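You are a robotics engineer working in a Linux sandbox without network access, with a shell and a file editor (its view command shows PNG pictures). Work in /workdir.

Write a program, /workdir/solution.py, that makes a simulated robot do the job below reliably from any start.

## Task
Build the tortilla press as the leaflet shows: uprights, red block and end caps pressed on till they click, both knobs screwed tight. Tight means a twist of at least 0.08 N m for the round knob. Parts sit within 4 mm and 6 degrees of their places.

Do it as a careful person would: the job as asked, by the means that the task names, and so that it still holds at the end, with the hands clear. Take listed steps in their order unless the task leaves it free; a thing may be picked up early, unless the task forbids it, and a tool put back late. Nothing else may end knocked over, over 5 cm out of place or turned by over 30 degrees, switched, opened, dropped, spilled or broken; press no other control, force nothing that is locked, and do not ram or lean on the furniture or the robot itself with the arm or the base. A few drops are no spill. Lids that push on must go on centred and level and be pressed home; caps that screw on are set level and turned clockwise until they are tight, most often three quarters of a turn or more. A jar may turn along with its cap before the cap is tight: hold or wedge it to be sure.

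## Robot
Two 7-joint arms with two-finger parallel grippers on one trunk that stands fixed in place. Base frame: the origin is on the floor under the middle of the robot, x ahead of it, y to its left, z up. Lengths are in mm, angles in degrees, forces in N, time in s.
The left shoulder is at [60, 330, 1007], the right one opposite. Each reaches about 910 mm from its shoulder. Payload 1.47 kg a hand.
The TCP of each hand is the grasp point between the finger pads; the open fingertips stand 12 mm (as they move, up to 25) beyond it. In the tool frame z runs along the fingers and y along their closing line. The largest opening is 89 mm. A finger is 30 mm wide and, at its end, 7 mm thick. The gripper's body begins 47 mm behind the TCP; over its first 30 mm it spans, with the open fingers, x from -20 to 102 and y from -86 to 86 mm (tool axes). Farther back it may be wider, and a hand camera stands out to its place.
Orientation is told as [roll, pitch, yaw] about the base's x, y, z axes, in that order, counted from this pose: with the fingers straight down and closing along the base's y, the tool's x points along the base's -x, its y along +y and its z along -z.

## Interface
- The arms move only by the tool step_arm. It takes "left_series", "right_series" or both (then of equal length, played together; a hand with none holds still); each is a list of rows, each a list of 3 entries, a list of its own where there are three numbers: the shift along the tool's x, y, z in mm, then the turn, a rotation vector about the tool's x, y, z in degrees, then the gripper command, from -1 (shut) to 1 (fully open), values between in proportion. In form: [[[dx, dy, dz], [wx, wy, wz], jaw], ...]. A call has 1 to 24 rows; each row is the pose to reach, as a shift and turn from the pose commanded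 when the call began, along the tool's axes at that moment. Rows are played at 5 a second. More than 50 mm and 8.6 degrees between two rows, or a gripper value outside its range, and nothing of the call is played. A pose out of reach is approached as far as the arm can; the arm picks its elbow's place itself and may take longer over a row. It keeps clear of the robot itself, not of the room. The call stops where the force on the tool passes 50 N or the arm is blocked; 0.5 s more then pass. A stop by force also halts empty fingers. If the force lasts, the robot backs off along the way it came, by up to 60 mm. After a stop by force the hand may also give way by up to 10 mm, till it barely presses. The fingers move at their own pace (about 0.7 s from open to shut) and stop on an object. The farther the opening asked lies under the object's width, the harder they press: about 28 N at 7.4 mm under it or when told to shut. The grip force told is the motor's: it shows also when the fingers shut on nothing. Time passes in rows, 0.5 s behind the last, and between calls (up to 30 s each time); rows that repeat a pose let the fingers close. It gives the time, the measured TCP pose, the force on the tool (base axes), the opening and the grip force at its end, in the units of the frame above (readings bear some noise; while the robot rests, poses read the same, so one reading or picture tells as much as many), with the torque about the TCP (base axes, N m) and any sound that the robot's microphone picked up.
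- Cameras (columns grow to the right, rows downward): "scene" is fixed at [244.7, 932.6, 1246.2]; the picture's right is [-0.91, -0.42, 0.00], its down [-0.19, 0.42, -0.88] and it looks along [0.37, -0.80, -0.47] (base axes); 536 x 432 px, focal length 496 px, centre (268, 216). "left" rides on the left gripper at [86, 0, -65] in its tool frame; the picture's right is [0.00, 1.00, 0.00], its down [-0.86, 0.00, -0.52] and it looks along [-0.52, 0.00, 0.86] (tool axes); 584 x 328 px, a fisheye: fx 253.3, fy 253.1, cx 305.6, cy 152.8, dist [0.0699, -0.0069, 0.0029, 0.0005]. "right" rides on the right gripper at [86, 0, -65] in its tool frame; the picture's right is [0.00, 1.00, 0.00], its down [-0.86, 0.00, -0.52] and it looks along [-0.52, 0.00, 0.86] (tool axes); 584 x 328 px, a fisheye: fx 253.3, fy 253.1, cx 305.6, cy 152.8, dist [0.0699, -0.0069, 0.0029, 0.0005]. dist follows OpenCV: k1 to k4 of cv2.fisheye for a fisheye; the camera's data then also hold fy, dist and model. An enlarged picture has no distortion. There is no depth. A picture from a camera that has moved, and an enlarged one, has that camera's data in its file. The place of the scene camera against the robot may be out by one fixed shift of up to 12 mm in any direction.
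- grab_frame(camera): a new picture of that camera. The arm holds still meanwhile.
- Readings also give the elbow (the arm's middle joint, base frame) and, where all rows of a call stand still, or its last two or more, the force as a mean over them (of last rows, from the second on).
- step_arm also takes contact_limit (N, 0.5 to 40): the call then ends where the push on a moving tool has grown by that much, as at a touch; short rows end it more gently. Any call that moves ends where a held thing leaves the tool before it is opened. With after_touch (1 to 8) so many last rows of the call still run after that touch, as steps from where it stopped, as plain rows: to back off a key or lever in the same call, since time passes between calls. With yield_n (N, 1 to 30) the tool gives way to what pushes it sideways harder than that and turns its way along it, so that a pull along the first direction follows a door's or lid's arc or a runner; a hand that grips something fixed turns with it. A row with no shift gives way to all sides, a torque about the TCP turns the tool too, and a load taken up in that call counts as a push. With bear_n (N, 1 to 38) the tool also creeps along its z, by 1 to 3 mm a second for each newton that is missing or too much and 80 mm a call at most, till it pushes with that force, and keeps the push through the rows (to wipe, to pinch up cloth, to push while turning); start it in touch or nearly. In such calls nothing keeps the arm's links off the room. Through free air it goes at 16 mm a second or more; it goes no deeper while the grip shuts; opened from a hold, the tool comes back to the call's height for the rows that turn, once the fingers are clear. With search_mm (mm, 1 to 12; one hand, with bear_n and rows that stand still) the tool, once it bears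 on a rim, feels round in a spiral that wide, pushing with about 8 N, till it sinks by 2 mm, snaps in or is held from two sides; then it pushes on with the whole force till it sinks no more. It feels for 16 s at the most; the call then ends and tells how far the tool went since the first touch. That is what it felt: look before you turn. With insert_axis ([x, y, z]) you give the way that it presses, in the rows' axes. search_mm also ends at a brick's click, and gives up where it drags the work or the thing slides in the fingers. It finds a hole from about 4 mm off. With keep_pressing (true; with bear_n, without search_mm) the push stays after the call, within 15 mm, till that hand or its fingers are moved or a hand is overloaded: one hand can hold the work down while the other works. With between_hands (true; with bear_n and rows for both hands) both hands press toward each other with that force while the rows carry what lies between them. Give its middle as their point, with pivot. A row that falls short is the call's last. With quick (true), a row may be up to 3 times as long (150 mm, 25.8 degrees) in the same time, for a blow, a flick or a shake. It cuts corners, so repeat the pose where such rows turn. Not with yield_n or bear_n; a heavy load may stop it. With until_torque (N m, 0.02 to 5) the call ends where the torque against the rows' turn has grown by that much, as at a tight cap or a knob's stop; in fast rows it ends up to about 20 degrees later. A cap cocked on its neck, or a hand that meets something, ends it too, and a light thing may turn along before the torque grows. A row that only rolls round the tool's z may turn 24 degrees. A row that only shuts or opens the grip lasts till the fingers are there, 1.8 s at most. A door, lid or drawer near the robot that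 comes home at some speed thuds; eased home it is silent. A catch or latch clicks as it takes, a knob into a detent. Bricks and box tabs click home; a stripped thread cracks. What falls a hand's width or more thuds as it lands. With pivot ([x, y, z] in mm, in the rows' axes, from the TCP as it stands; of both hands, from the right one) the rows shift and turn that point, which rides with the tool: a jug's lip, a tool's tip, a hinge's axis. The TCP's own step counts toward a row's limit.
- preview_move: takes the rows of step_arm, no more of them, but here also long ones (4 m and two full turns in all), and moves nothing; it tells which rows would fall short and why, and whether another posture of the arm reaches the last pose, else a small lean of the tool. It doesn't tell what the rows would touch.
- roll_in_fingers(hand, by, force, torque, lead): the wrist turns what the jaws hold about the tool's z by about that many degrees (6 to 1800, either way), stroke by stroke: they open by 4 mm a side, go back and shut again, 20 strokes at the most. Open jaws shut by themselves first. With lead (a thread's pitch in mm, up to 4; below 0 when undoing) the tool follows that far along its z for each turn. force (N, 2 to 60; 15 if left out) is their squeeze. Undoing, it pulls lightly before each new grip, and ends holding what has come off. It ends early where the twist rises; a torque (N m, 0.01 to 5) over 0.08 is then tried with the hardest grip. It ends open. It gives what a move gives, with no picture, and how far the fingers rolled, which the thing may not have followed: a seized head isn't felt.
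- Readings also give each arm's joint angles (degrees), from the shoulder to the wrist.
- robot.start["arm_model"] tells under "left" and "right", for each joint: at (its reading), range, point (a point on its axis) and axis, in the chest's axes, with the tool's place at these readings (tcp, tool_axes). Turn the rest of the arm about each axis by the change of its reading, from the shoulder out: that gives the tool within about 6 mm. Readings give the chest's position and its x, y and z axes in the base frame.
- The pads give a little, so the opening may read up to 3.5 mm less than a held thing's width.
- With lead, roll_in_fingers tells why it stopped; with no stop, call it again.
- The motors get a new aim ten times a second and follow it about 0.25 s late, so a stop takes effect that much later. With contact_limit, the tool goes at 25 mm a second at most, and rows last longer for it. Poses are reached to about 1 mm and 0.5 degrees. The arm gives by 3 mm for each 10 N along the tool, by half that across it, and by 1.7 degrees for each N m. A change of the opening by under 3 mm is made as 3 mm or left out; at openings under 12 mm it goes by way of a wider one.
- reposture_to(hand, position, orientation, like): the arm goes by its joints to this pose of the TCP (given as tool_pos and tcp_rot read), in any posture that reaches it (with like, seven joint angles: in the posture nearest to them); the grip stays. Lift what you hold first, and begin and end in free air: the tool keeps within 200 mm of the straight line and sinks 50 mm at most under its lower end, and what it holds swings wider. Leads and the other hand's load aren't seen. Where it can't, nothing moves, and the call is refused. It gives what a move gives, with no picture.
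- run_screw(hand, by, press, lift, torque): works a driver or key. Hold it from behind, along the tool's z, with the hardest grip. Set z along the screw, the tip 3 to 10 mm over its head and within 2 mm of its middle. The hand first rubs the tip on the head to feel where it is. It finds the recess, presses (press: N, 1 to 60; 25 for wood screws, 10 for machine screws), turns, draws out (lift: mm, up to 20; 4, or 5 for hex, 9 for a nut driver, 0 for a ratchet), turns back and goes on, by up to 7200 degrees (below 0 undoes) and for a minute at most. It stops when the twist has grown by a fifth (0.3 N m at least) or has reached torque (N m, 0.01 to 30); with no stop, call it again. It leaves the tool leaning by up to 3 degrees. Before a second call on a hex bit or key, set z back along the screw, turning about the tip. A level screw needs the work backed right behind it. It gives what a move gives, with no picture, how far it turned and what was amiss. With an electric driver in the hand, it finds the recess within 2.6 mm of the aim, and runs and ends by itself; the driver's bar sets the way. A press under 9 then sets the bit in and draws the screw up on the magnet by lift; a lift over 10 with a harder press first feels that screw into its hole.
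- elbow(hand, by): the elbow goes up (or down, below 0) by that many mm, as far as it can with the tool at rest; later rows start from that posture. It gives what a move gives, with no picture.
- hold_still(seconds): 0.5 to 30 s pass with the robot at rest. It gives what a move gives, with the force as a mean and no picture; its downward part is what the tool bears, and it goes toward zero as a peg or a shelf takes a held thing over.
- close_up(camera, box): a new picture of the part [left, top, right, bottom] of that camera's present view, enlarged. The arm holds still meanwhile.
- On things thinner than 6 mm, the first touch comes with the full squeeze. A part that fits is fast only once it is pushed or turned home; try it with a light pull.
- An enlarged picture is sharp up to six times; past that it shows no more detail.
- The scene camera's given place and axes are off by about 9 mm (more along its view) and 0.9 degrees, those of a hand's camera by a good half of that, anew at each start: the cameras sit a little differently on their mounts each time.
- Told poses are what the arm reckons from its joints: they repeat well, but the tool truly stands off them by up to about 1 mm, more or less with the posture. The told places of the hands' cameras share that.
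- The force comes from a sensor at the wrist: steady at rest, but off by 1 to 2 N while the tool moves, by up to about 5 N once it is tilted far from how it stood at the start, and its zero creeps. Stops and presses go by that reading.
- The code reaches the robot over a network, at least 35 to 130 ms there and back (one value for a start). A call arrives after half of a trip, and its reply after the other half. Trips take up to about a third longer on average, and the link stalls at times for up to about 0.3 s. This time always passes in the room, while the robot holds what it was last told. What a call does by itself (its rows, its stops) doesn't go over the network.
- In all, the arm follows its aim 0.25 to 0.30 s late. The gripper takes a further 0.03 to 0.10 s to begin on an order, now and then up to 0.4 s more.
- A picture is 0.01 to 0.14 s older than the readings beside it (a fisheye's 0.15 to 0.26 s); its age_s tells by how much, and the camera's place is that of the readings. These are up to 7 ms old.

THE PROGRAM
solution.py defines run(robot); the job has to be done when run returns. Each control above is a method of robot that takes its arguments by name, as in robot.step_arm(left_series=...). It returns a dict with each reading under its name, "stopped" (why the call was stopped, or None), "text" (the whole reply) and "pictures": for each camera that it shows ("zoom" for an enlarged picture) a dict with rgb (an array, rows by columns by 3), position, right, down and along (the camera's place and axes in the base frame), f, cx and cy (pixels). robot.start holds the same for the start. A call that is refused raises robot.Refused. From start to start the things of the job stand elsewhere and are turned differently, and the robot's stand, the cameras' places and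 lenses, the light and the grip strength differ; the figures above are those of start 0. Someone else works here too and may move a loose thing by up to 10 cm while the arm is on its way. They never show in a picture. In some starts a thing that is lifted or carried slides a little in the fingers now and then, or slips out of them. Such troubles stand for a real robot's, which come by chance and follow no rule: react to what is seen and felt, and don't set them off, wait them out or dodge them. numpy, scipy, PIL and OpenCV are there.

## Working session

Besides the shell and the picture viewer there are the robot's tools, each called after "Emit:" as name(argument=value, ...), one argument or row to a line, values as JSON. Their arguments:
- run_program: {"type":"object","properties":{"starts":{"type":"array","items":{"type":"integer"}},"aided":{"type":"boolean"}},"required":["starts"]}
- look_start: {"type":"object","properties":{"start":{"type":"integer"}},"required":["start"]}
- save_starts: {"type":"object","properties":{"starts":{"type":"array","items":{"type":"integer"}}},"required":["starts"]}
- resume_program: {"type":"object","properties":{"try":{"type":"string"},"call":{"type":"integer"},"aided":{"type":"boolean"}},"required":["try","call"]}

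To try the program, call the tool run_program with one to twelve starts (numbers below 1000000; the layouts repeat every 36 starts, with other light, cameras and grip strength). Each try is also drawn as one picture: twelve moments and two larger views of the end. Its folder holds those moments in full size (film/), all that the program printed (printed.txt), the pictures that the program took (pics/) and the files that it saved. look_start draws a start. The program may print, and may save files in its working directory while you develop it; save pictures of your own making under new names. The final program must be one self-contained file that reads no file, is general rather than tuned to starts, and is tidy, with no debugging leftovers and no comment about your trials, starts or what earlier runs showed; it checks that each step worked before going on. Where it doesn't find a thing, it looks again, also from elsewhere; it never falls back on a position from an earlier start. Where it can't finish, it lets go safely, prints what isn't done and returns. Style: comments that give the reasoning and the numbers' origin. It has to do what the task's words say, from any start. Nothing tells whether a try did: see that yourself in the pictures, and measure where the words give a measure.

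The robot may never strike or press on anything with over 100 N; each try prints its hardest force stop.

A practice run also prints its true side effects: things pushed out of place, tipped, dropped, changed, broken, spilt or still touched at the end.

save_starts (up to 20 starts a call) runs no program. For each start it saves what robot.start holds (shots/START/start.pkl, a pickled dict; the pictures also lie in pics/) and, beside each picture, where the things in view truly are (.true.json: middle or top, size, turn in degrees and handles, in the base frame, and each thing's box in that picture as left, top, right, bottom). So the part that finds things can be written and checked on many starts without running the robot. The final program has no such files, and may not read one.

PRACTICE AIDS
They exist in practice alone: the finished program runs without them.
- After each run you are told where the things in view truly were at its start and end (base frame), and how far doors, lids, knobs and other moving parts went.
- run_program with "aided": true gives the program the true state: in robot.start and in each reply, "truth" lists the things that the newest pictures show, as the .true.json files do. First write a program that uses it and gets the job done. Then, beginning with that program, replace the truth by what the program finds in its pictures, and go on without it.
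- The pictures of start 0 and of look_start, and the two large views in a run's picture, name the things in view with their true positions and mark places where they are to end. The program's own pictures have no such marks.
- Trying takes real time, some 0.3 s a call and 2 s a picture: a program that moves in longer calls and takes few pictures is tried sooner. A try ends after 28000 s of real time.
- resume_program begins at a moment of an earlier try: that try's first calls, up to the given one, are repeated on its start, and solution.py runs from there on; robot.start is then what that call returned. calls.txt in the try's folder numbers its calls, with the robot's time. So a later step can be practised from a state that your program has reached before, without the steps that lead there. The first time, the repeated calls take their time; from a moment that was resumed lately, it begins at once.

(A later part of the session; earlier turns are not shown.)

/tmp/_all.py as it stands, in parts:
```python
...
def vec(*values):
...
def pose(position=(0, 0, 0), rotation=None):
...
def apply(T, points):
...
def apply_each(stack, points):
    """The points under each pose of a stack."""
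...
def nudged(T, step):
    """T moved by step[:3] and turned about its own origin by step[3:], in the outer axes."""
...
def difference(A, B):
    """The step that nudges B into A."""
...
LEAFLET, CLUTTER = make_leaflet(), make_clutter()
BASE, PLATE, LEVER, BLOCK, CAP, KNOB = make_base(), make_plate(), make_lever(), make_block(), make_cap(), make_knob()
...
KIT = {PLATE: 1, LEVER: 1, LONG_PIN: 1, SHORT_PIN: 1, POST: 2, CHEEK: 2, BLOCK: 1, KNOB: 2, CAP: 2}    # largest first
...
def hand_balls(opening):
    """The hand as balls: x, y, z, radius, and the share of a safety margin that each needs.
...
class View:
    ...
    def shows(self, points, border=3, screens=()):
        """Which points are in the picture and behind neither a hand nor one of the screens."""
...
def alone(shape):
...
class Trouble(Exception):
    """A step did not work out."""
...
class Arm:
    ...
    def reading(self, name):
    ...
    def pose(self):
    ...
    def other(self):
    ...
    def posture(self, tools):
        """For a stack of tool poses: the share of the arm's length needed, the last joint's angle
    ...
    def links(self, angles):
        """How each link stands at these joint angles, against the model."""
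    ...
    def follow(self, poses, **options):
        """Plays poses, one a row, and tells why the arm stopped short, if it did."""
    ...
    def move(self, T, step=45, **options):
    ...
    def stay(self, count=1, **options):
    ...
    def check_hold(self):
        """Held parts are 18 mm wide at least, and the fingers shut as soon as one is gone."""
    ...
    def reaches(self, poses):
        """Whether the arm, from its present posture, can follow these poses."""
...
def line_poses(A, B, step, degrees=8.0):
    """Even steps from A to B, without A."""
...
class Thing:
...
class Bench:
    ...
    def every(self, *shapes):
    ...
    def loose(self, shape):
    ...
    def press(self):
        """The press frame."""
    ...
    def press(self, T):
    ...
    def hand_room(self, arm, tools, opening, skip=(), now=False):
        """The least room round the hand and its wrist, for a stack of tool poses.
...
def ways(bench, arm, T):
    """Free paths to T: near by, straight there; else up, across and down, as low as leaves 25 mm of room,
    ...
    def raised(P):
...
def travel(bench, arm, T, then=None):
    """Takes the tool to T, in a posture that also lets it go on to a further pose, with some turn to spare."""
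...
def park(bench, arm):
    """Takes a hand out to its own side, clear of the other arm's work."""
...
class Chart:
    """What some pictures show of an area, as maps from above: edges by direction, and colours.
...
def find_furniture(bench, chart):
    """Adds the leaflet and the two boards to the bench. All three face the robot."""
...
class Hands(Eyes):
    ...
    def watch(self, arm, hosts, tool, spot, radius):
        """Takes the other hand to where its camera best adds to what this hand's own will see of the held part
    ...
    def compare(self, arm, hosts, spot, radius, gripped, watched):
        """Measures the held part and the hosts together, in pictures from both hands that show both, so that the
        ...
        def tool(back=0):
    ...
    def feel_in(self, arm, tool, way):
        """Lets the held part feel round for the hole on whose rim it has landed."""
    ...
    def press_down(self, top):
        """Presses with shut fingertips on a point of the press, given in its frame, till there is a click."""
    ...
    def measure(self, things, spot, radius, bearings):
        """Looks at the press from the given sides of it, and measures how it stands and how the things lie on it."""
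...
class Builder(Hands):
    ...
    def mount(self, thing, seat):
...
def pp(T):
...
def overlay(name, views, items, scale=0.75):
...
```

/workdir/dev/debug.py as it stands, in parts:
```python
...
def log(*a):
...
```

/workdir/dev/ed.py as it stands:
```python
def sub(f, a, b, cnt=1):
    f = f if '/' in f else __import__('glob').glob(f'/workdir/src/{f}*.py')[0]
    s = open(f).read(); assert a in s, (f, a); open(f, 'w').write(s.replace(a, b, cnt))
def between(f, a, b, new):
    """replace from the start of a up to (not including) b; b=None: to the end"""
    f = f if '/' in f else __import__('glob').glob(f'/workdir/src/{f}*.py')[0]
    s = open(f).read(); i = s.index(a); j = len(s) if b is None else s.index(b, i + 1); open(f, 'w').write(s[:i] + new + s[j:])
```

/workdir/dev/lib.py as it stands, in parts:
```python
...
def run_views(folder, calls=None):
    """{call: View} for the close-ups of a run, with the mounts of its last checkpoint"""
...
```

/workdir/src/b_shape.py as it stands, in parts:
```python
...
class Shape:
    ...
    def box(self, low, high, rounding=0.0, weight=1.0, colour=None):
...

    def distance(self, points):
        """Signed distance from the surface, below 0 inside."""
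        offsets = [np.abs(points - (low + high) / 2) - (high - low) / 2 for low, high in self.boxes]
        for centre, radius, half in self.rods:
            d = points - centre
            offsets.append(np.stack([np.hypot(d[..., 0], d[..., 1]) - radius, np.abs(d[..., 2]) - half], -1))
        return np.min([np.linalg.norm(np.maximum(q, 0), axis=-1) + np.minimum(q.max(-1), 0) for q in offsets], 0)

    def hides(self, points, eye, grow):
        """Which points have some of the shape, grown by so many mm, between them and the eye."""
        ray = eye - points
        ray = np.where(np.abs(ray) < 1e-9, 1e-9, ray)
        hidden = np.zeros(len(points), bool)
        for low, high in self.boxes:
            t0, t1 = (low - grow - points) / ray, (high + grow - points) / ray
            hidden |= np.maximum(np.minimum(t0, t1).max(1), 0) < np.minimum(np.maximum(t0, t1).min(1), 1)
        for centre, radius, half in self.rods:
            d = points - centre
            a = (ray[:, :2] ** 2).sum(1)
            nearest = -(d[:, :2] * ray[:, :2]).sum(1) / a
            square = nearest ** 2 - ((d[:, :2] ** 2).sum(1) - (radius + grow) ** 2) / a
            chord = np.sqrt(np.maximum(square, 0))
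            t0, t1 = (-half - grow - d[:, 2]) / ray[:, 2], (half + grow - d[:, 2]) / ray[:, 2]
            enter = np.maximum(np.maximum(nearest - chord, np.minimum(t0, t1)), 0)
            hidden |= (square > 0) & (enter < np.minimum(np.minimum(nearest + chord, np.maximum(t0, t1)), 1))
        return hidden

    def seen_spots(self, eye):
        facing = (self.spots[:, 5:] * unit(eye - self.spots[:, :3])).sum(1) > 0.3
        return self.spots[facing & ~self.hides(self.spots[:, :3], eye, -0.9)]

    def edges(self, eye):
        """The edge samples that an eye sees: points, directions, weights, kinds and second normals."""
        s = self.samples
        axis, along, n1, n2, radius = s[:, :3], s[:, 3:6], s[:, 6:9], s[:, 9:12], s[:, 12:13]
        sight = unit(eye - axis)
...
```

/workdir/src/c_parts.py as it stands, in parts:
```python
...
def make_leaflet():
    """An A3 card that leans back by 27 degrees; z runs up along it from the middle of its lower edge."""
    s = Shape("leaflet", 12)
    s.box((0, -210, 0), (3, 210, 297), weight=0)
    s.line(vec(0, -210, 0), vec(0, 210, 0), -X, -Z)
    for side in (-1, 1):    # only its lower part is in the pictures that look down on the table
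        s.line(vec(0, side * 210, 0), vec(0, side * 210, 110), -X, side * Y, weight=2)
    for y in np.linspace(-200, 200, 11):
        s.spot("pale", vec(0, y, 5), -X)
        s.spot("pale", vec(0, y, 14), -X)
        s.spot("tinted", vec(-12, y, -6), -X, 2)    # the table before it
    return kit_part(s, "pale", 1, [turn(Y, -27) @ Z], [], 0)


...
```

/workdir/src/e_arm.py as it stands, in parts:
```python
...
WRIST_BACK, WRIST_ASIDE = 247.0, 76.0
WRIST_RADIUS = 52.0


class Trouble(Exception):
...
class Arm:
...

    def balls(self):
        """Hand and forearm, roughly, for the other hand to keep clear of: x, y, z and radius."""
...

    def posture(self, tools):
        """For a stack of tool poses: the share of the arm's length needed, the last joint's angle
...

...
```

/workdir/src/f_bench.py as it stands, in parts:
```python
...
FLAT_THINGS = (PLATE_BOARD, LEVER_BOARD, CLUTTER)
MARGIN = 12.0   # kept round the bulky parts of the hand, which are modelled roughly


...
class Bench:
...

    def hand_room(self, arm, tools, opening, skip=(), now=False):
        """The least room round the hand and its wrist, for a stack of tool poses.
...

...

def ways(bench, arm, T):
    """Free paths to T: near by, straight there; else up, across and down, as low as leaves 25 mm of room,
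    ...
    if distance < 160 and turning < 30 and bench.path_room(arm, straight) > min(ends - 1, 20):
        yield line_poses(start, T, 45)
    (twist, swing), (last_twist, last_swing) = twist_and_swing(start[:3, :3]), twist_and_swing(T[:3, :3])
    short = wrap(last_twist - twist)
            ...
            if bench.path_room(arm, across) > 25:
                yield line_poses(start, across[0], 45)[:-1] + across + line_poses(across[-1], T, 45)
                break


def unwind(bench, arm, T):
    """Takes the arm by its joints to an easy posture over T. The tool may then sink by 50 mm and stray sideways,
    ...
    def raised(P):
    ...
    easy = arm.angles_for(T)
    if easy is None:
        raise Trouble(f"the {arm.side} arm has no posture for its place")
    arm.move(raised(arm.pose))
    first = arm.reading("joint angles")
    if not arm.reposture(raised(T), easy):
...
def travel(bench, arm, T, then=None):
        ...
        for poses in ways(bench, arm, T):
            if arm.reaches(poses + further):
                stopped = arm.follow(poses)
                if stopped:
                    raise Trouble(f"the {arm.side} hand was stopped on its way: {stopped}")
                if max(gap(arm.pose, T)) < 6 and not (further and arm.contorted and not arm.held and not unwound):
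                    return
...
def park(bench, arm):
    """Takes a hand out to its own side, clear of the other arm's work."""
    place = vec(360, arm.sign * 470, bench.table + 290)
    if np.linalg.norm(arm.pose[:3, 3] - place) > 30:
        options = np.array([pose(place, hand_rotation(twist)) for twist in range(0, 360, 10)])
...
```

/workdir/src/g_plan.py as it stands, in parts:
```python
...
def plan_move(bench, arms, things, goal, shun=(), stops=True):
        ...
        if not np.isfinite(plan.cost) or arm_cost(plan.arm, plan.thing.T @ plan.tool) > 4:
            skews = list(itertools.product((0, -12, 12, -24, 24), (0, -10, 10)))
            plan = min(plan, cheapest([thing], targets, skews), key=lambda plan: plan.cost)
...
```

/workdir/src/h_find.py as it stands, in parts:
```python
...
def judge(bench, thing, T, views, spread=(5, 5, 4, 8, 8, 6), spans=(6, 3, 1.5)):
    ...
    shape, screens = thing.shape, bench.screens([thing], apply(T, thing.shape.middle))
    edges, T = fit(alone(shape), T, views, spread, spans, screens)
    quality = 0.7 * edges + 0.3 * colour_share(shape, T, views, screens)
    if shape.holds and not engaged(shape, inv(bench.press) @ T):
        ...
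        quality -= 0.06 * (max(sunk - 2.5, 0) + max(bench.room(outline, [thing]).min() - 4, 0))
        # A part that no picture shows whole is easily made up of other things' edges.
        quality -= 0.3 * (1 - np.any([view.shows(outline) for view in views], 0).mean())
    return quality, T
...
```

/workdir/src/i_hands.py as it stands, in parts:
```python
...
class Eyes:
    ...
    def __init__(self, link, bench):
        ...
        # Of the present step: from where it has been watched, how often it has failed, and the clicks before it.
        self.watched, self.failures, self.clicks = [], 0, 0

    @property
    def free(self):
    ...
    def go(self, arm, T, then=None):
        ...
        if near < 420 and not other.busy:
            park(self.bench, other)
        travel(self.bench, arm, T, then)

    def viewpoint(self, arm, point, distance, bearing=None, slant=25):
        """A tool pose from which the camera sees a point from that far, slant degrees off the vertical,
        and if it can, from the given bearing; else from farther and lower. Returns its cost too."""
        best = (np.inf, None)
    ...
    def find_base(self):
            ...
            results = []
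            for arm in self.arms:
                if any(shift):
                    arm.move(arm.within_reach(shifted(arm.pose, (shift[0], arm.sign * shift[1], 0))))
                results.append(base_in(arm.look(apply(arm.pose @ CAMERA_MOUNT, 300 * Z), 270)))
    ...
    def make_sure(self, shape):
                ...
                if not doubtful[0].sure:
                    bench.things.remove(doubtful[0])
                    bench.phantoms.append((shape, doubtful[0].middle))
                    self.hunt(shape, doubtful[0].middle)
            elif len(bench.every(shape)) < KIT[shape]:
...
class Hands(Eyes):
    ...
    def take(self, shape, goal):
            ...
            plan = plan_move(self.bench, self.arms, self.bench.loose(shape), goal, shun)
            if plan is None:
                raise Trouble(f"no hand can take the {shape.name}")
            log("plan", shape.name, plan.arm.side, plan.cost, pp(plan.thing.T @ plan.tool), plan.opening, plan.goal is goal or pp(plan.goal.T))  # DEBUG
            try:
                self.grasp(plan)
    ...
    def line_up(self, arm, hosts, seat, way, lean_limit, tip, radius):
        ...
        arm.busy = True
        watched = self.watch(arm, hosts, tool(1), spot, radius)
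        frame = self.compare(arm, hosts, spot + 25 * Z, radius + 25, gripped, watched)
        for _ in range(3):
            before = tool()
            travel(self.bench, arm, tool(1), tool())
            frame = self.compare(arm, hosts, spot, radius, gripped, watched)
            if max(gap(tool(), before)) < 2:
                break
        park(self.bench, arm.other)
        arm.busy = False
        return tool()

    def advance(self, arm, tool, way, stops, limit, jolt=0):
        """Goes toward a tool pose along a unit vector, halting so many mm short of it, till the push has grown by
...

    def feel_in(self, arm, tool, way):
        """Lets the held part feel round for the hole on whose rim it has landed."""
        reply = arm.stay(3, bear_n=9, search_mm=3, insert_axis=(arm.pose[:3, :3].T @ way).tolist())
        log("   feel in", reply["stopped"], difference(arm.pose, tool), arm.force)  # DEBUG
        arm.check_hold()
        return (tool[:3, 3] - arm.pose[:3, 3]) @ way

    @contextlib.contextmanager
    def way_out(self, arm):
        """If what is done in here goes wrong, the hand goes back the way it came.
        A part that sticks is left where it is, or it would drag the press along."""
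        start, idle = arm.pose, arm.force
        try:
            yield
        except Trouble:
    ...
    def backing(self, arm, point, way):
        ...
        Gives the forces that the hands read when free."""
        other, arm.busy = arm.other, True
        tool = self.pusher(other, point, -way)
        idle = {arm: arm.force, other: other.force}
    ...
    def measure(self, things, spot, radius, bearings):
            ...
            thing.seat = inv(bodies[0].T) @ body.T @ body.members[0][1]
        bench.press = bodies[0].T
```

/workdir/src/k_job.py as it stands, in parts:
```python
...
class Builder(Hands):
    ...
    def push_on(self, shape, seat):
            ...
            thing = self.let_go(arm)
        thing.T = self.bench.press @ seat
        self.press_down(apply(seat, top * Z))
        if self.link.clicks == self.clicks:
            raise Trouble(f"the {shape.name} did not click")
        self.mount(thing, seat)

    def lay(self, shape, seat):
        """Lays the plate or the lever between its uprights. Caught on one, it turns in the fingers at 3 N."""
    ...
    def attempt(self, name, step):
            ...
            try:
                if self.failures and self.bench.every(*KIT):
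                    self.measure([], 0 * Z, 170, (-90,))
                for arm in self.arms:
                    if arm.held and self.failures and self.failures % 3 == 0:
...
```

```bash
cd /workdir && cp /tmp/solution_dev_029.py solution.py; grep -n "cheek\|leaflet" runs/029_start10/log.txt | sed 's/np.float64//g' | cut -c1-260 | head -20; python3 dev/truth.py 10 | cut -c1-200 | grep -i "cheek\|leaf"; cat /tmp/mem.py; python3 - <<'EOF'
import json,glob
for d in sorted(glob.glob('/workdir/runs/02[679]_start*')):
    cps=sorted(glob.glob(d+'/cp_*.json'))
    if not cps: continue
    cp=json.load(open(cps[0]))
    import numpy as np
    from scipy.spatial.transform import Rotation as R
    L=[t for t in cp['things'] if t[0]=='LEAFLET']
    b=[t for t in cp['things'] if t[0]=='BASE'][0]
    print(d[-12:], np.round(np.array(b[1])[:3,3]), [(np.round(np.array(t[1])[:3,3]), np.round(R.from_matrix(np.array(t[1])[:3,:3]).as_euler('xyz',degrees=True))) for t in L])
EOF
```

```text
10:search leaflet ((0.74 0.85) (0.68 0.66) (0.66 0.68))
16:search cheek ((0.79 0.66) (0.77 0.47) (0.75 0.72) (0.73 0.44) (0.65 0.66) (0.64 0.06) (0.64 0.73) (0.64 0.68) (0.64 0.68) (0.64 -0.06) (0.63 0.45) (0.62 0.66))
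42:search cheek ((0.74 0.84) (0.73 0.29) (0.73 0.30) (0.64 0.84) (0.59 0.35) (0.58 0.29) (0.58 0.33) (0.56 0.19))
43:inspect cheek 2 0.84 [434 457 756.6][95.8 -19.2 -109.4] (1.35 0.27)
46:search cheek ((0.56 0.67) (0.55 0.66) (0.52 0.64) (0.50 0.33) (0.46 -0.62) (0.46 -0.56) (0.45 0.61) (0.44 0.57))
48:search cheek ((0.55 0.69) (0.54 0.30) (0.50 0.70) (0.49 0.34) (0.46 -0.61) (0.46 -0.54) (0.44 0.57) (0.44 0.54))
49:search cheek ((0.54 0.50) (0.47 0.60) (0.47 0.67) (0.46 0.28) (0.45 0.48) (0.45 0.25) (0.45 0.27) (0.45 -0.62))
50:search cheek ((0.56 0.27) (0.48 0.69) (0.47 -0.00) (0.46 0.00) (0.45 0.33) (0.45 0.36) (0.44 0.29) (0.44 -0.62))
51:inspect cheek 5 0.69 [789.8 -118.1 750][90.4 3.8 8.3] (27.15 83.07)
79:plan cheek left 6.95 [414 470.7 774.7][151.1 -47.1 2.7] 52.00 True
82:== checkpoint 320 taken cheek t = 564.00 MB 371 cpu 198 04:16
114:== checkpoint 368 the first cheek t = 634.70 MB 371 cpu 202 04:18
115:TROUBLE the second cheek no hand can take the cheek
117:TROUBLE the second cheek no hand can take the cheek
119:TROUBLE the second cheek no hand can take the cheek
121:TROUBLE the second cheek no hand can take the cheek
123:TROUBLE the second cheek no hand can take the cheek
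125:TROUBLE the second cheek no hand can take the cheek
import resource
exec(open('/workdir/dev/lib.py').read())
def log(*a): pass
print('import',rss())
views,d=load_views(SURVEYS[13]); views=views[5:9]+views[13:17]
bench=Bench(); bench.table=740.; b=Thing(BASE,d['press']); b.seat=np.eye(4); bench.things.append(b)
print('views',rss()); c=d['press'][:3,3]; t0=time.time()
chart=Chart(views,c+(-310,-680,0),c+(460,680,0),760); print('chart',rss(),chart.size)
find_furniture(bench,chart); print('furn',rss(),len(chart.layers))
for s,n in KIT.items():
    search(bench,chart,s,n,740+vec(0,5,10)); print(s.name,rss(),len(chart.layers))
print(time.time()-t0)
del chart, views
print(rss())
for s in KIT: grasps_of(s)
print(rss())
link,bench=offline(sorted(glob.glob('runs/027_start1/cp_*'))[-1])
k,=bench.loose(KNOB)
goal=Goal(bench.press@shifted(SEATS[KNOB][1],6*Z),-12*Z,32,0*Z)
plan_move(bench,link.arms,[k],goal); print(rss())
/026_start10 [556.  14. 775.] [(array([756., -39., 754.]), array([ 1., 34.,  9.]))]
/026_start11 [ 549. -130.  778.] [(array([ 740., -124.,  759.]), array([-0., 35., -6.]))]
s/026_start2 [531. -55. 775.] [(array([777.,   8., 744.]), array([ 0., 29., -3.]))]
s/026_start3 [578.  80. 776.] [(array([830.,  -5., 749.]), array([ 0., 31.,  8.]))]
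s/026_start6 [ 508. -137.  775.] [(array([ 780., -151.,  739.]), array([ 2., 30., -2.]))]
s/026_start8 [649. -14. 775.] [(array([857.,  86., 744.]), array([-1., 29.,  2.]))]
s/027_start1 [544. -99. 775.] [(array([ 782., -150.,  739.]), array([-1., 25.,  7.]))]
/027_start10 [556.  14. 775.] [(array([756., -47., 753.]), array([-1., 30.,  7.]))]
/027_start11 [ 549. -130.  778.] [(array([ 739., -124.,  760.]), array([ 0., 21., -6.]))]
/027_start12 [607.  17. 775.] [(array([818.,  21., 736.]), array([-2., 40., -2.]))]
s/027_start3 [578.  80. 775.] [(array([832.,  -0., 741.]), array([ 1., 32.,  9.]))]
s/027_start8 [650. -14. 775.] [(array([856.,  96., 745.]), array([-0., 30.,  3.]))]
s/029_start0 [652.  66. 775.] [(array([881.,  91., 762.]), array([ -1.,  32., -11.]))]
/029_start10 [557.  14. 774.] [(array([755., -38., 755.]), array([ 2., 35., 10.]))]
/029_start11 [ 548. -129.  775.] [(array([ 743., -125.,  744.]), array([ 0., 30., -6.]))]
/029_start13 [ 523. -120.  774.] [(array([791., -90., 750.]), array([ 1., 28., 13.]))]
/029_start15 [669.  83. 775.] [(array([889.,  88., 754.]), array([ 0., 29., -8.]))]
/029_start21 [461.  -6. 774.] [(array([722.,  34., 729.]), array([ 2., 19.,  4.]))]
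s/029_start4 [572.  37. 783.] [(array([820.,  37., 754.]), array([-2., 24., -4.]))]
s/029_start8 [650. -14. 774.] [(array([858.,  87., 743.]), array([-0., 28.,  3.]))]
```

```bash
cd /workdir && python3 - <<'EOF'
import json,glob
for n in range(24):
    seen=set()
    for f in glob.glob(f'shots/{n}/pics/*.true.json'):
        d=json.load(open(f))
        things=d if isinstance(d,list) else d.get('things',d)
        for t in things:
            if any(k in t['name'] for k in ('leaf','card','sheet','instr','stand')) and t['name'] not in seen:
                seen.add(t['name']); print(n,{k:v for k,v in t.items() if k!='box'})
EOF
python3 dev/truth.py 10 | cut -c1-160; ls runs/029_start10/ov_* | head -30
```

```text
10 long pin 549,-247,760 y-90 t90 top770; base 556,14,757 y-50 t0 top774; lever 518,-454,768 y-120 t0 top787; plate 602,362,769 y1 t0 top788; block 652,246,769 
runs/029_start10/ov_078_survey_a.jpg
runs/029_start10/ov_078_survey_b.jpg
runs/029_start10/ov_107_inspect_plate.jpg
runs/029_start10/ov_115_inspect_lever.jpg
runs/029_start10/ov_129_inspect_long_pin.jpg
runs/029_start10/ov_138_inspect_short_pin.jpg
runs/029_start10/ov_146_inspect_post.jpg
runs/029_start10/ov_160_inspect_post.jpg
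runs/029_start10/ov_172_inspect_cheek.jpg
runs/029_start10/ov_204_inspect_cheek.jpg
runs/029_start10/ov_233_inspect_block.jpg
runs/029_start10/ov_241_inspect_knob.jpg
runs/029_start10/ov_249_inspect_knob.jpg
runs/029_start10/ov_278_inspect_cap.jpg
runs/029_start10/ov_287_inspect_cap.jpg
runs/029_start10/ov_307_base.jpg
runs/029_start10/ov_316_pick_cheek.jpg
runs/029_start10/ov_328_compare_cheek.jpg
runs/029_start10/ov_333_compare_cheek.jpg
runs/029_start10/ov_372_measure.jpg
runs/029_start10/ov_376_measure.jpg
runs/029_start10/ov_380_measure.jpg
runs/029_start10/ov_384_measure.jpg
runs/029_start10/ov_388_measure.jpg
```

```bash
cd /workdir && python3 dev/truth.py 10 | fold -w 220; python3 - <<'EOF'
import cv2,numpy as np
a=cv2.imread('/workdir/runs/029_start10/ov_078_survey_a.jpg'); b=cv2.imread('/workdir/runs/029_start10/ov_078_survey_b.jpg'); c=cv2.imread('/workdir/runs/029_start10/ov_204_inspect_cheek.jpg')
W=1500
f=lambda i: cv2.resize(i,(W,int(i.shape[0]*W/i.shape[1])),interpolation=cv2.INTER_AREA)
cv2.imwrite('/tmp/m.jpg',np.vstack([f(a),f(b),f(c)]))
EOF
```

```text
10 long pin 549,-247,760 y-90 t90 top770; base 556,14,757 y-50 t0 top774; lever 518,-454,768 y-120 t0 top787; plate 602,362,769 y1 t0 top788; block 652,246,769 y1 t0 top786; knob 404,379,766 y-47 t0 top782; knob 408,265,
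766 y9 t0 top782; chk 435,457,757 y-109 t96 top774; chk 599,474,755 y73 t86 top769; post 579,-199,755 y82 t88 top770; post 732,-330,756 y138 t95 top771
```

View /tmp/m.jpg

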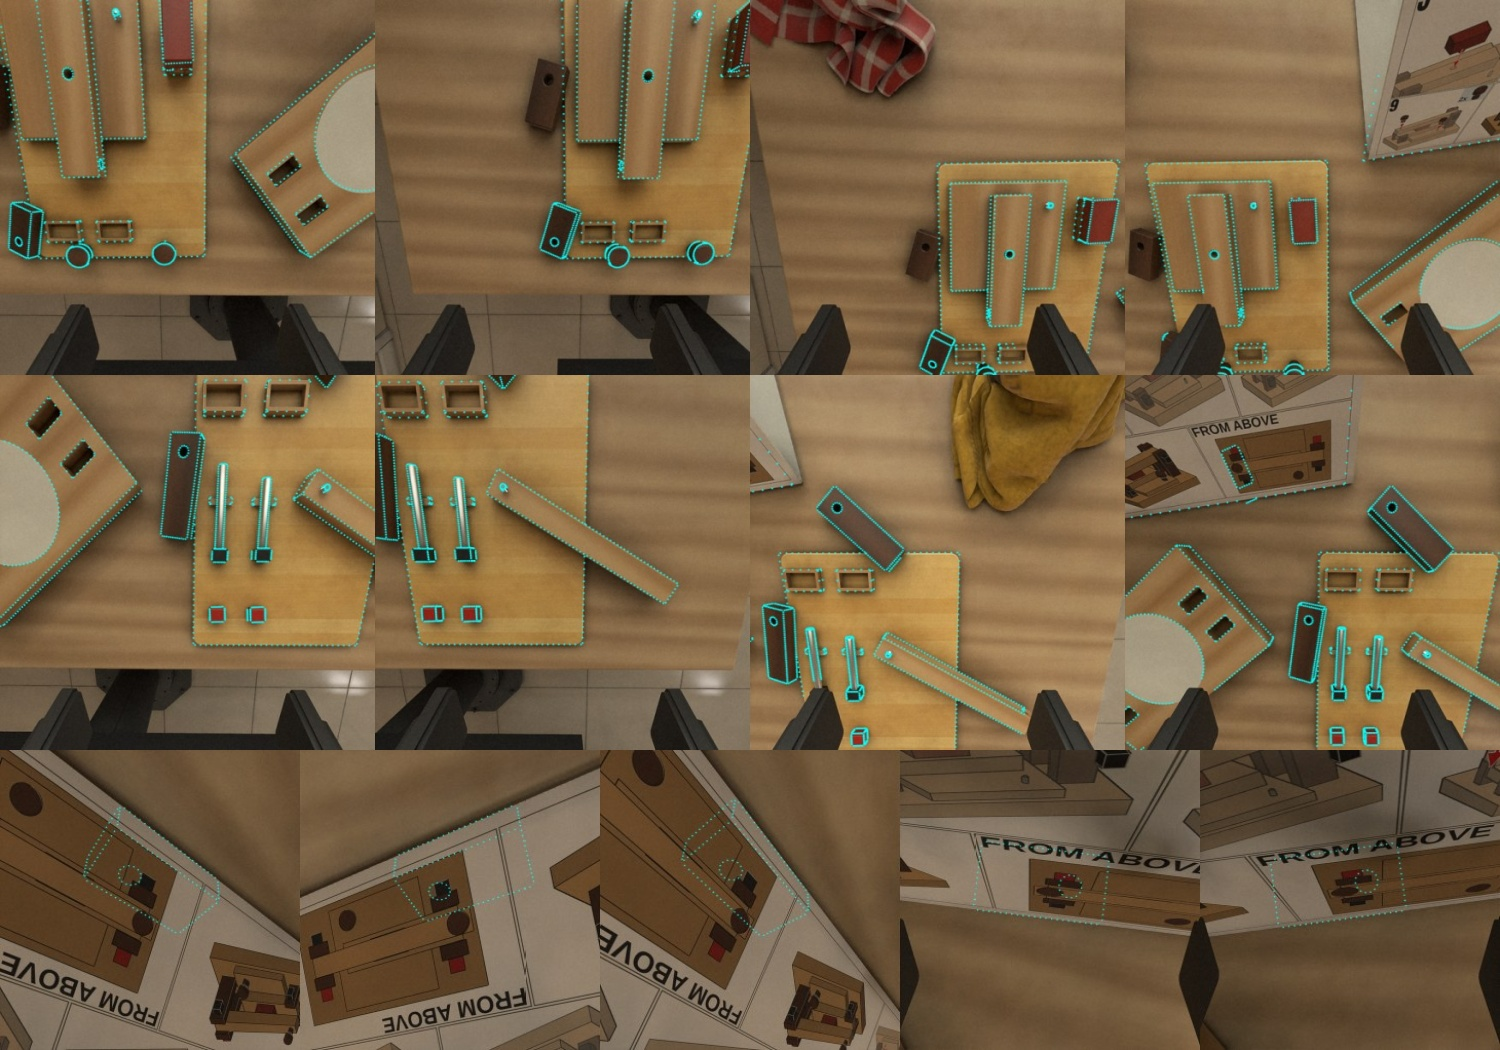

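```bash
cd /workdir && cp -r src /tmp/src_029 && cat > /tmp/e1.py <<'EOF'
import sys; sys.path.insert(0,'/workdir/dev')
from ed import *
# --- arms keep apart
between('e', '    def balls(self):', '    def posture(self', '''    def distance(self, points):
        """How far each point is from this hand, its forearm and what it holds; roughly, for the other hand to keep clear."""
        hand = np.array([(0, 0, 8, 24), (0, 0, -20, 34), (0, 30, -55, 38), (0, -30, -55, 38), (0, 0, -110, 60),
                         (0, 0, -170, 48), (0, 0, -220, 48), (0, 0, -270, 48), (90, 0, -72, 24), (55, 0, -100, 20)], float)
        wrist = apply(self.links(self.reading("joint angles"))[5], self.model["point"][5])
        centres = np.r_[apply(self.pose, hand[:, :3]), np.linspace(wrist, self.reading("elbow"), 7)]
        radii = np.r_[hand[:, 3], np.full(7, WRIST_RADIUS)]
        distances = [np.linalg.norm(points - centre, axis=-1) - radius for centre, radius in zip(centres, radii)]
        if self.held:
            distances.append(self.held.shape.distance(apply(inv(self.held.T), points.reshape(-1, 3))).reshape(points.shape[:-1]))
        return np.min(distances, 0)

    def balls(self, tools, opening):
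        """The hand and its wrist as balls, for a stack of tool poses: the centres, and the radii with their margins."""
        balls = hand_balls(opening)
        centres = np.concatenate([apply_each(tools, balls[:, :3]), self.posture(tools)[2][:, None]], 1)
        return centres, np.r_[balls[:, 3] + MARGIN * balls[:, 4], WRIST_RADIUS + MARGIN]

    def swept(self, poses):
        """The same along a path, with the outline of what the hand holds."""
        tools = np.array(poses)
        centres, radii = self.balls(tools, max(self.opening, self.asked_opening))
        if self.held:
            outline = apply(self.in_hand, np.r_[self.held.shape.corners, self.held.shape.samples[::3, :3]])
            centres, radii = np.concatenate([centres, apply_each(tools, outline)], 1), np.r_[radii, np.zeros(len(outline))]
        return centres, radii

    def passes(self, poses):
        """Whether a path keeps off the other arm, or at least comes no nearer to it."""
        path = [self.pose] + [P for A, B in itertools.pairwise([self.pose, *poses]) for P in line_poses(A, B, 15)]
        centres, radii = self.swept(path)
        room = (self.other.distance(centres) - radii).min(1)
        return room.min() > min(room[0] - 1, 3)

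''')
sub('e', 'WRIST_RADIUS = 52.0\n', 'WRIST_RADIUS = 52.0\nMARGIN = 12.0   # kept round the bulky parts of the hand, which are modelled roughly\n')
sub('f', 'MARGIN = 12.0   # kept round the bulky parts of the hand, which are modelled roughly\n', '')
between('f', '    def hand_room(self', 'def ways(', '''    def hand_room(self, arm, tools, opening, skip=()):
        """The least room round the hand and its wrist, for a stack of tool poses. The other hand counts if it is at work."""
        centres, radii = arm.balls(tools, opening)
        room = self.room(centres, skip)
        if arm.other.busy:
            room = np.minimum(room, arm.other.distance(centres))
        return np.minimum((room - radii).min(1), FAR)

    def path_room(self, arm, poses):
        """The least room round the hand and what it holds, along a path that is to be played now."""
        centres, radii = arm.swept(poses)
        return (np.minimum(self.room(centres, [arm.held]), arm.other.distance(centres)) - radii).min()

    def dismiss(self, thing):
        """Forgets a thing that must have been a misreading, and keeps it from being found again at once."""
        self.things.remove(thing)
        self.phantoms.append((thing.shape, thing.middle))


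def landing(bench, A, B):
    """From A to B; among the things, the last 50 mm at 50 mm a second. A stop by force comes 0.27 s after 50 N,
    and at that speed the push has not grown to 100 N by then."""
    if B[2, 3] > bench.table + 200:
        return line_poses(A, B, 45)
    near = nudged(B, difference(A, B) * 50 / max(gap(A, B)[0], 50))
    return line_poses(A, near, 45)[gap(A, near)[0] < 1:] + line_poses(near, B, 10)


''')
sub('f', '        yield line_poses(start, T, 45)\n', '        yield landing(bench, start, T)\n')
sub('f', 'across + line_poses(across[-1], T, 45)', 'across + landing(bench, across[-1], T)')
sub('f', 'def unwind(bench, arm, T):', '''def play(bench, arm, poses):
    """Follows a path. Empty fingers may still be round what they let go, so they keep their opening till they have room."""
    asked, first = arm.asked_opening, 0
    if not arm.held and abs(asked - arm.opening) > 3:
        room = [bench.hand_room(arm, np.array([arm.pose] + poses), opening) for opening in np.linspace(arm.opening, asked, 5)]
        first = np.argmax(np.min(room, 0) > 12)
    for opening, part in ((arm.opening, poses[:first]), (asked, poses[max(first - 1, 0):])):
        arm.asked_opening = opening
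        stopped = arm.follow(part)
        if stopped:
            raise Trouble(f"the {arm.side} hand was stopped on its way: {stopped}")


def unwind(bench, arm, T):''')
sub('f', '''    if easy is None:
        raise Trouble(f"the {arm.side} arm has no posture for its place")
    arm.move(raised(arm.pose))
''', '''    if easy is None or not arm.passes([raised(arm.pose), raised(T), T]):
        raise Trouble(f"the {arm.side} arm cannot get to its place")
    play(bench, arm, line_poses(arm.pose, raised(arm.pose), 45))
''')
sub('f', '''            if arm.reaches(poses + further):
                stopped = arm.follow(poses)
                if stopped:
                    raise Trouble(f"the {arm.side} hand was stopped on its way: {stopped}")
''', '''            if not arm.passes(poses): log("travel: other arm in the way", arm.side)  # DEBUG
            if arm.passes(poses) and arm.reaches(poses + further):
                play(bench, arm, poses)
''')
sub('f', '''    """Takes a hand out to its own side, clear of the other arm's work."""
    place = vec(360, arm.sign * 470, bench.table + 290)
''', '''    """Takes a hand out to its own side, clear of the other arm's work; with a part, low and over the table."""
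    place = vec(bench.press[0, 3], arm.sign * 470, bench.table + 200) if arm.held else vec(360, arm.sign * 470, bench.table + 290)
''')
sub('i', '''            park(self.bench, other)
        travel(''', '''            try:
                park(self.bench, other)
            except Trouble:     # this hand may be what is in its way
                park(self.bench, arm)
                park(self.bench, other)
        travel(''')
between('i', '        watched = self.watch(arm, hosts, tool(1), spot, radius)', '        return tool()', '''        try:
            watched = self.watch(arm, hosts, tool(1), spot, radius)
            frame = self.compare(arm, hosts, spot + 25 * Z, radius + 25, gripped, watched)
            for _ in range(3):
                before = tool()
                travel(self.bench, arm, tool(1), tool())
                frame = self.compare(arm, hosts, spot, radius, gripped, watched)
                if max(gap(tool(), before)) < 2:
                    break
        finally:    # the hand that came last leaves first
            park(self.bench, arm.other)
            arm.busy = False
''')
sub('i', '''                    bench.things.remove(doubtful[0])
                    bench.phantoms.append((shape, doubtful[0].middle))
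''', '''                    bench.dismiss(doubtful[0])
''')
sub('i', '''            if plan is None:
                raise Trouble(f"no hand''', '''            if plan is None:
                for thing in self.bench.loose(shape):
                    self.bench.dismiss(thing)
                raise Trouble(f"no hand''')
# --- feeling for a hole
between('i', '    def feel_in(self', '    @contextlib.contextmanager\n    def way_out', '''    def feel_in(self, arm, tool, way):
        """Gets the held part off the rim on which it has landed. A steady push mostly does it; else it feels round
        for the hole, which may drag the press by some mm. Returns how many mm are left."""
        start = arm.pose
        for search in ({}, {"search_mm": 3}):
            if (arm.pose - start)[:3, 3] @ way < 2.5:
                reply = arm.stay(2, bear_n=9, insert_axis=(arm.pose[:3, :3].T @ way).tolist(), **search)  # DEBUG
                log("   feel in", search, reply["stopped"], difference(arm.pose, tool), arm.force)  # DEBUG
                #FINAL arm.stay(2, bear_n=9, insert_axis=(arm.pose[:3, :3].T @ way).tolist(), **search)
                self.shoved |= bool(search)
                arm.check_hold()
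        return (tool[:3, 3] - arm.pose[:3, 3]) @ way

''')
sub('i', '''                reply = arm.stay(2, bear_n=9, insert_axis=(arm.pose[:3, :3].T @ way).tolist(), **search)  # DEBUG
                log("   feel in", search, reply["stopped"], difference(arm.pose, tool), arm.force)  # DEBUG
                #FINAL arm.stay(2,''', '''                arm.stay(2,''')
sub('i', '''                self.shoved |= bool(search)
''', '''                log("   feel in", search, self.link.last["stopped"], difference(arm.pose, tool), arm.force)  # DEBUG
                self.shoved |= bool(search)
''')
sub('i', '''        self.watched, self.failures, self.clicks = [], 0, 0
''', '''        self.watched, self.failures, self.clicks = [], 0, 0
        self.shoved = False     # whether the press may have moved since it was last measured
''')
sub('i', '''        other, arm.busy = arm.other, True
''', '''        other, arm.busy, self.shoved = arm.other, True, True
''')
sub('i', '''        bench.press = bodies[0].T''', '''        bench.press, self.shoved = bodies[0].T, False

    def recheck(self):
        if self.shoved:
            self.measure([], 0 * Z, 170, (-90,))''')
sub('k', '''        thing.T = self.bench.press @ seat
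        self.press_down(''', '''        thing.T = self.bench.press @ seat
        self.recheck()
        self.press_down(''')
sub('k', '''        self.mount(thing, seat)
        self.measure([], 0 * Z, 150, (-90,))
''', '''        self.mount(thing, seat)
''')
sub('k', '''                if self.failures and self.bench.every(*KIT):
                    self.measure([], 0 * Z, 170, (-90,))
''', '''                self.recheck()
''')
sub('k', '''                for arm in self.arms:
                    arm.busy = False
        return False''', '''                self.shoved = bool(self.bench.every(*KIT))
                for arm in self.arms:
                    arm.busy = False
        return False''')
# --- leaflet
sub('c', 's.box((0, -210, 0), (3, 210, 297), weight=0)', 's.box((0, -210, 0), (50, 210, 297), weight=0)    # thick, for the stand behind it')
sub('h', '''    edges, T = fit(alone(shape), T, views, spread, spans, screens)
''', '''    if shape is LEAFLET:    # its edges tell little about its height and slope
        spread = (8, 8, 0.5, 0.2, 0.2, 4)
    edges, T = fit(alone(shape), T, views, spread, spans, screens)
''')
sub('h', '''        quality -= 0.3 * (1 - np.any([view.shows(outline) for view in views], 0).mean())''',
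 '''        leaflets = [(LEAFLET, leaflet.T) for leaflet in bench.every(LEAFLET)]
        quality -= 0.3 * (1 - np.any([view.shows(outline, 3, leaflets) for view in views], 0).mean())''')
sub('h', "is easily made up of other things' edges.", "is easily made up of other things' edges, or of the leaflet's print.")
# --- far posts
sub('g', 'itertools.product((0, -12, 12, -24, 24), (0, -10, 10))', 'itertools.product((0, -12, 12, -24, 24, -36, 36, -45, 45), (0, -10, 10))')
EOF
python3 /tmp/e1.py && python3 dev/build.py && grep -n "balls()\|now=" src/*.py; cat src/b_shape.py | sed -n 1,125p | grep -n "def \|inside" 
```

```text
2718 lines
16:    def __init__(self, name, spacing=4.0):
20:    def line(self, a, b, n1, n2, rounding=0.0, weight=1.0, kind=PLAIN):
27:    def ring(self, centre, normal, radius, side=1.0, rounding=0.0, weight=1.0, kind=PLAIN):
36:    def hole(self, centre, normal, radius, weight=1.0):
40:    def spot(self, colour, point, normal, weight=1.0):
43:    def box(self, low, high, rounding=0.0, weight=1.0, colour=None):
56:    def rod(self, x, y, z0, z1, radius, weight=1.0, kind=PLAIN, colour=None):
66:    def done(self):
80:    def distance(self, points):
81:        """Signed distance from the surface, below 0 inside."""
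88:    def hides(self, points, eye, grow):
107:    def seen_spots(self, eye):
111:    def edges(self, eye):
```

```bash
cd /workdir && python3 - <<'EOF'
import sys; sys.path.insert(0,'/workdir/dev')
from ed import *
sub('c', 's.box((0, -210, 0), (50, 210, 297), weight=0)    # thick, for the stand behind it', 's.box((0, -210, 0), (3, 210, 297), weight=0)\n    s.box((3, -210, 26), (50, 210, 297), weight=0)      # the stand behind it')
EOF
cat > dev/t_survey.py <<'EOF'
exec(open('/workdir/dev/lib.py').read())
import json
def log(*a): pass
for folder in sys.argv[1:]:
    folder='/workdir/runs/'+folder
    end=int(glob.glob(folder+'/ov_*_survey_a.jpg')[0].split('ov_')[1][:3])
    calls=[int(l.split()[0]) for l in open(folder+'/views.txt')]; calls=[c for c in calls if c<=end][-8:]
    views=list(run_views(folder,calls).values())
    cp=json.load(open(sorted(glob.glob(folder+'/cp_*.json'))[0]))
    bench=Bench(); bench.table=cp['table']; b=Thing(BASE,np.array(cp['things'][0][1])); b.seat=np.eye(4); bench.things.append(b)
    c=b.T[:3,3]
    chart=Chart(views,c+(-310,-680,0),c+(460,680,0),bench.table+20)
    find_furniture(bench,chart)
    print(folder[-11:],[pp(t.T) for t in bench.every(LEAFLET)])
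    for s,n in KIT.items(): search(bench,chart,s,n,bench.table+vec(0,5,10))
    known=[(globals()[n],np.array(T)) for n,T,_ in cp['things']]
    print('   ',' '.join(f"{t.shape.name}:{t.quality:.2f}/{min([np.linalg.norm(t.middle-apply(T,s.middle)) for s,T in known if s is t.shape]+[999]):.0f}" for t in bench.every(*KIT)), len(bench.every(*KIT)))
    overlay(f'/tmp/sv_{folder[-2:]}.jpg',[views[3],views[7]],[(t.shape,t.T) for t in bench.things],0.8)
EOF
(timeout 550 python3 dev/t_survey.py 029_start10 029_start0 029_start13 > /tmp/o1 2>&1 &  timeout 550 python3 dev/t_survey.py 029_start15 029_start21 029_start11 > /tmp/o2 2>&1; wait); cat /tmp/o1 /tmp/o2; ls /tmp/sv_*
```

```text
029_start10 ['[756.7 -40.5 742.2][-0.4 27.1 8.5]']
    plate:0.64/1 lever:0.80/2 long pin:0.69/1 short pin:0.67/1 post:0.84/1 post:0.84/2 cheek:0.73/1 cheek:0.68/164 block:0.56/2 knob:0.68/3 knob:0.68/3 cap:0.90/1 cap:0.83/2 13
/029_start0 ['[879.6 64.2 742.9][1.1 27 -10.2]']
    plate:0.75/2 lever:0.82/1 long pin:0.70/1 short pin:0.67/1 post:0.88/1 post:0.63/1 cheek:0.81/3 cheek:0.74/1 block:0.66/1 knob:0.85/2 knob:0.79/2 cap:0.89/1 cap:0.87/1 13
029_start13 ['[794.7 -96.7 742.1][-0.4 27 11.4]']
    plate:0.75/1 lever:0.76/1 long pin:0.62/1 short pin:0.61/1 post:0.87/4 post:0.83/1 cheek:0.77/1 cheek:0.74/1 block:0.67/2 knob:0.86/1 knob:0.81/2 cap:0.87/1 cap:0.85/1 13
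029_start15 ['[891.9 88.2 743.3][0.2 27 -8.5]']
    plate:0.74/1 lever:0.74/2 long pin:0.67/2 short pin:0.64/1 post:0.78/1 post:0.76/1 cheek:0.84/1 cheek:0.80/2 block:0.78/2 knob:0.83/2 knob:0.80/1 cap:0.84/2 cap:0.79/1 13
029_start21 ['[717.5 33.2 741.6][0.4 27 2.5]']
    plate:0.77/1 lever:0.84/2 long pin:0.67/1 short pin:0.65/1 post:0.81/1 post:0.79/2 cheek:0.78/2 cheek:0.77/1 block:0.82/2 knob:0.79/1 knob:0.75/2 cap:0.87/32 cap:0.87/1 13
029_start11 ['[742.8 -125.1 742.3][0.1 27 -6]']
    plate:0.72/2 lever:0.75/3 long pin:0.64/3 short pin:0.67/3 post:0.83/4 post:0.68/3 cheek:0.75/2 block:0.70/2 knob:0.68/1 knob:0.66/1 cap:0.88/2 cap:0.83/2 12
/tmp/sv_10.jpg
/tmp/sv_11.jpg
/tmp/sv_13.jpg
/tmp/sv_15.jpg
/tmp/sv_21.jpg
/tmp/sv_t0.jpg
```

```bash
cd /workdir && grep -n "cap" runs/029_start21/log.txt | sed 's/np.float64//g' | head -8 | cut -c1-200; grep -n "cheek" runs/029_start11/log.txt | sed 's/np.float64//g' | head -9 | cut -c1-220; python3 dev/truth.py 11 | fold -w 220;  python3 - <<'EOF'
import cv2,numpy as np
ims=[cv2.imread(f'/tmp/sv_{k}.jpg') for k in ('10','t0','13','21')]
cv2.imwrite('/tmp/m.jpg',cv2.resize(np.vstack([np.hstack(ims[:2]),np.hstack(ims[2:])]),None,fx=0.75,fy=0.75,interpolation=cv2.INTER_AREA))
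EOF
```

```text
18:search cap ((0.89 0.77) (0.88 0.77) (0.85 0.86) (0.85 0.87) (0.77 0.65) (0.76 0.57) (0.73 0.46) (0.72 0.34) (0.64 0.20) (0.59 0.55))
54:search cap ((0.74 0.81) (0.70 0.71) (0.66 0.44) (0.62 0.28) (0.58 0.35) (0.55 0.33) (0.52 0.49))
56:search cap ((0.84 0.77) (0.81 0.90) (0.55 0.07))
57:search cap ((0.84 0.75) (0.82 0.90))
58:search cap ((0.86 0.79) (0.84 0.92))
59:inspect cap 5 0.92 [388.7 -317.7 761.2][172.1 -88.8 10.5] (31.43 3.06)
60:search cap ((0.82 0.77) (0.79 0.88) (0.61 0.88) (0.59 0.58) (0.59 0.44) (0.57 0.20) (0.56 0.88))
61:inspect cap 2 0.88 [363.2 -363.1 761.2][-128.9 -89.6 -47.3] (1.44 4.15)
17:search cheek ((0.78 0.58) (0.78 0.26) (0.77 0.44) (0.75 0.75) (0.64 0.49) (0.63 0.15) (0.63 0.44) (0.62 0.75) (0.62 0.26) (0.62 -0.07) (0.62 0.30) (0.62 0.13))
44:search cheek ((0.76 0.81) (0.74 0.49) (0.74 0.39) (0.64 0.81) (0.56 0.19) (0.56 0.05) (0.54 0.59) (0.51 0.43))
45:inspect cheek 2 0.81 [453.1 325.6 755][86.7 -12.8 -76.4] (2.79 4.56)
46:search cheek ((0.81 0.82) (0.68 0.08) (0.68 0.04) (0.66 0.13) (0.66 0.08) (0.62 0.83) (0.61 0.83) (0.59 0.05))
47:inspect cheek 2 0.83 [363.4 111.5 756.9][79.3 9.9 120.4] (2.64 2.84)
72:plan cheek left 4.26 [374.7 122.6 779.1][-168.1 -33.8 -156.2] 52.00 True
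75:== checkpoint 300 taken cheek t = 534.30 MB 365 cpu 182 04:15
108:== checkpoint 347 the first cheek t = 602.00 MB 365 cpu 187 04:17
109:plan cheek left 10.88 [442.5 328 776.3][167.2 3.2 12.8] 52.00 [509.6 259.1 759.4][90 0 0]
11 long pin 549,-397,760 y-90 t90 top770; base 548,-128,757 y91 t0 top774; lever 536,-541,768 y173 t0 top787; plate 624,265,769 y-75 t0 top788; block 469,194,766 y19 t0 top783; knob 384,237,766 y7 t0 top782; knob 457,127
,766 y132 t0 top782; chk 363,112,757 y121 t79 top774; chk 453,326,754 y-77 t87 top769; post 620,-333,749 y-100 t90 top758; post 744,-427,755 y-56 t85 top770
```

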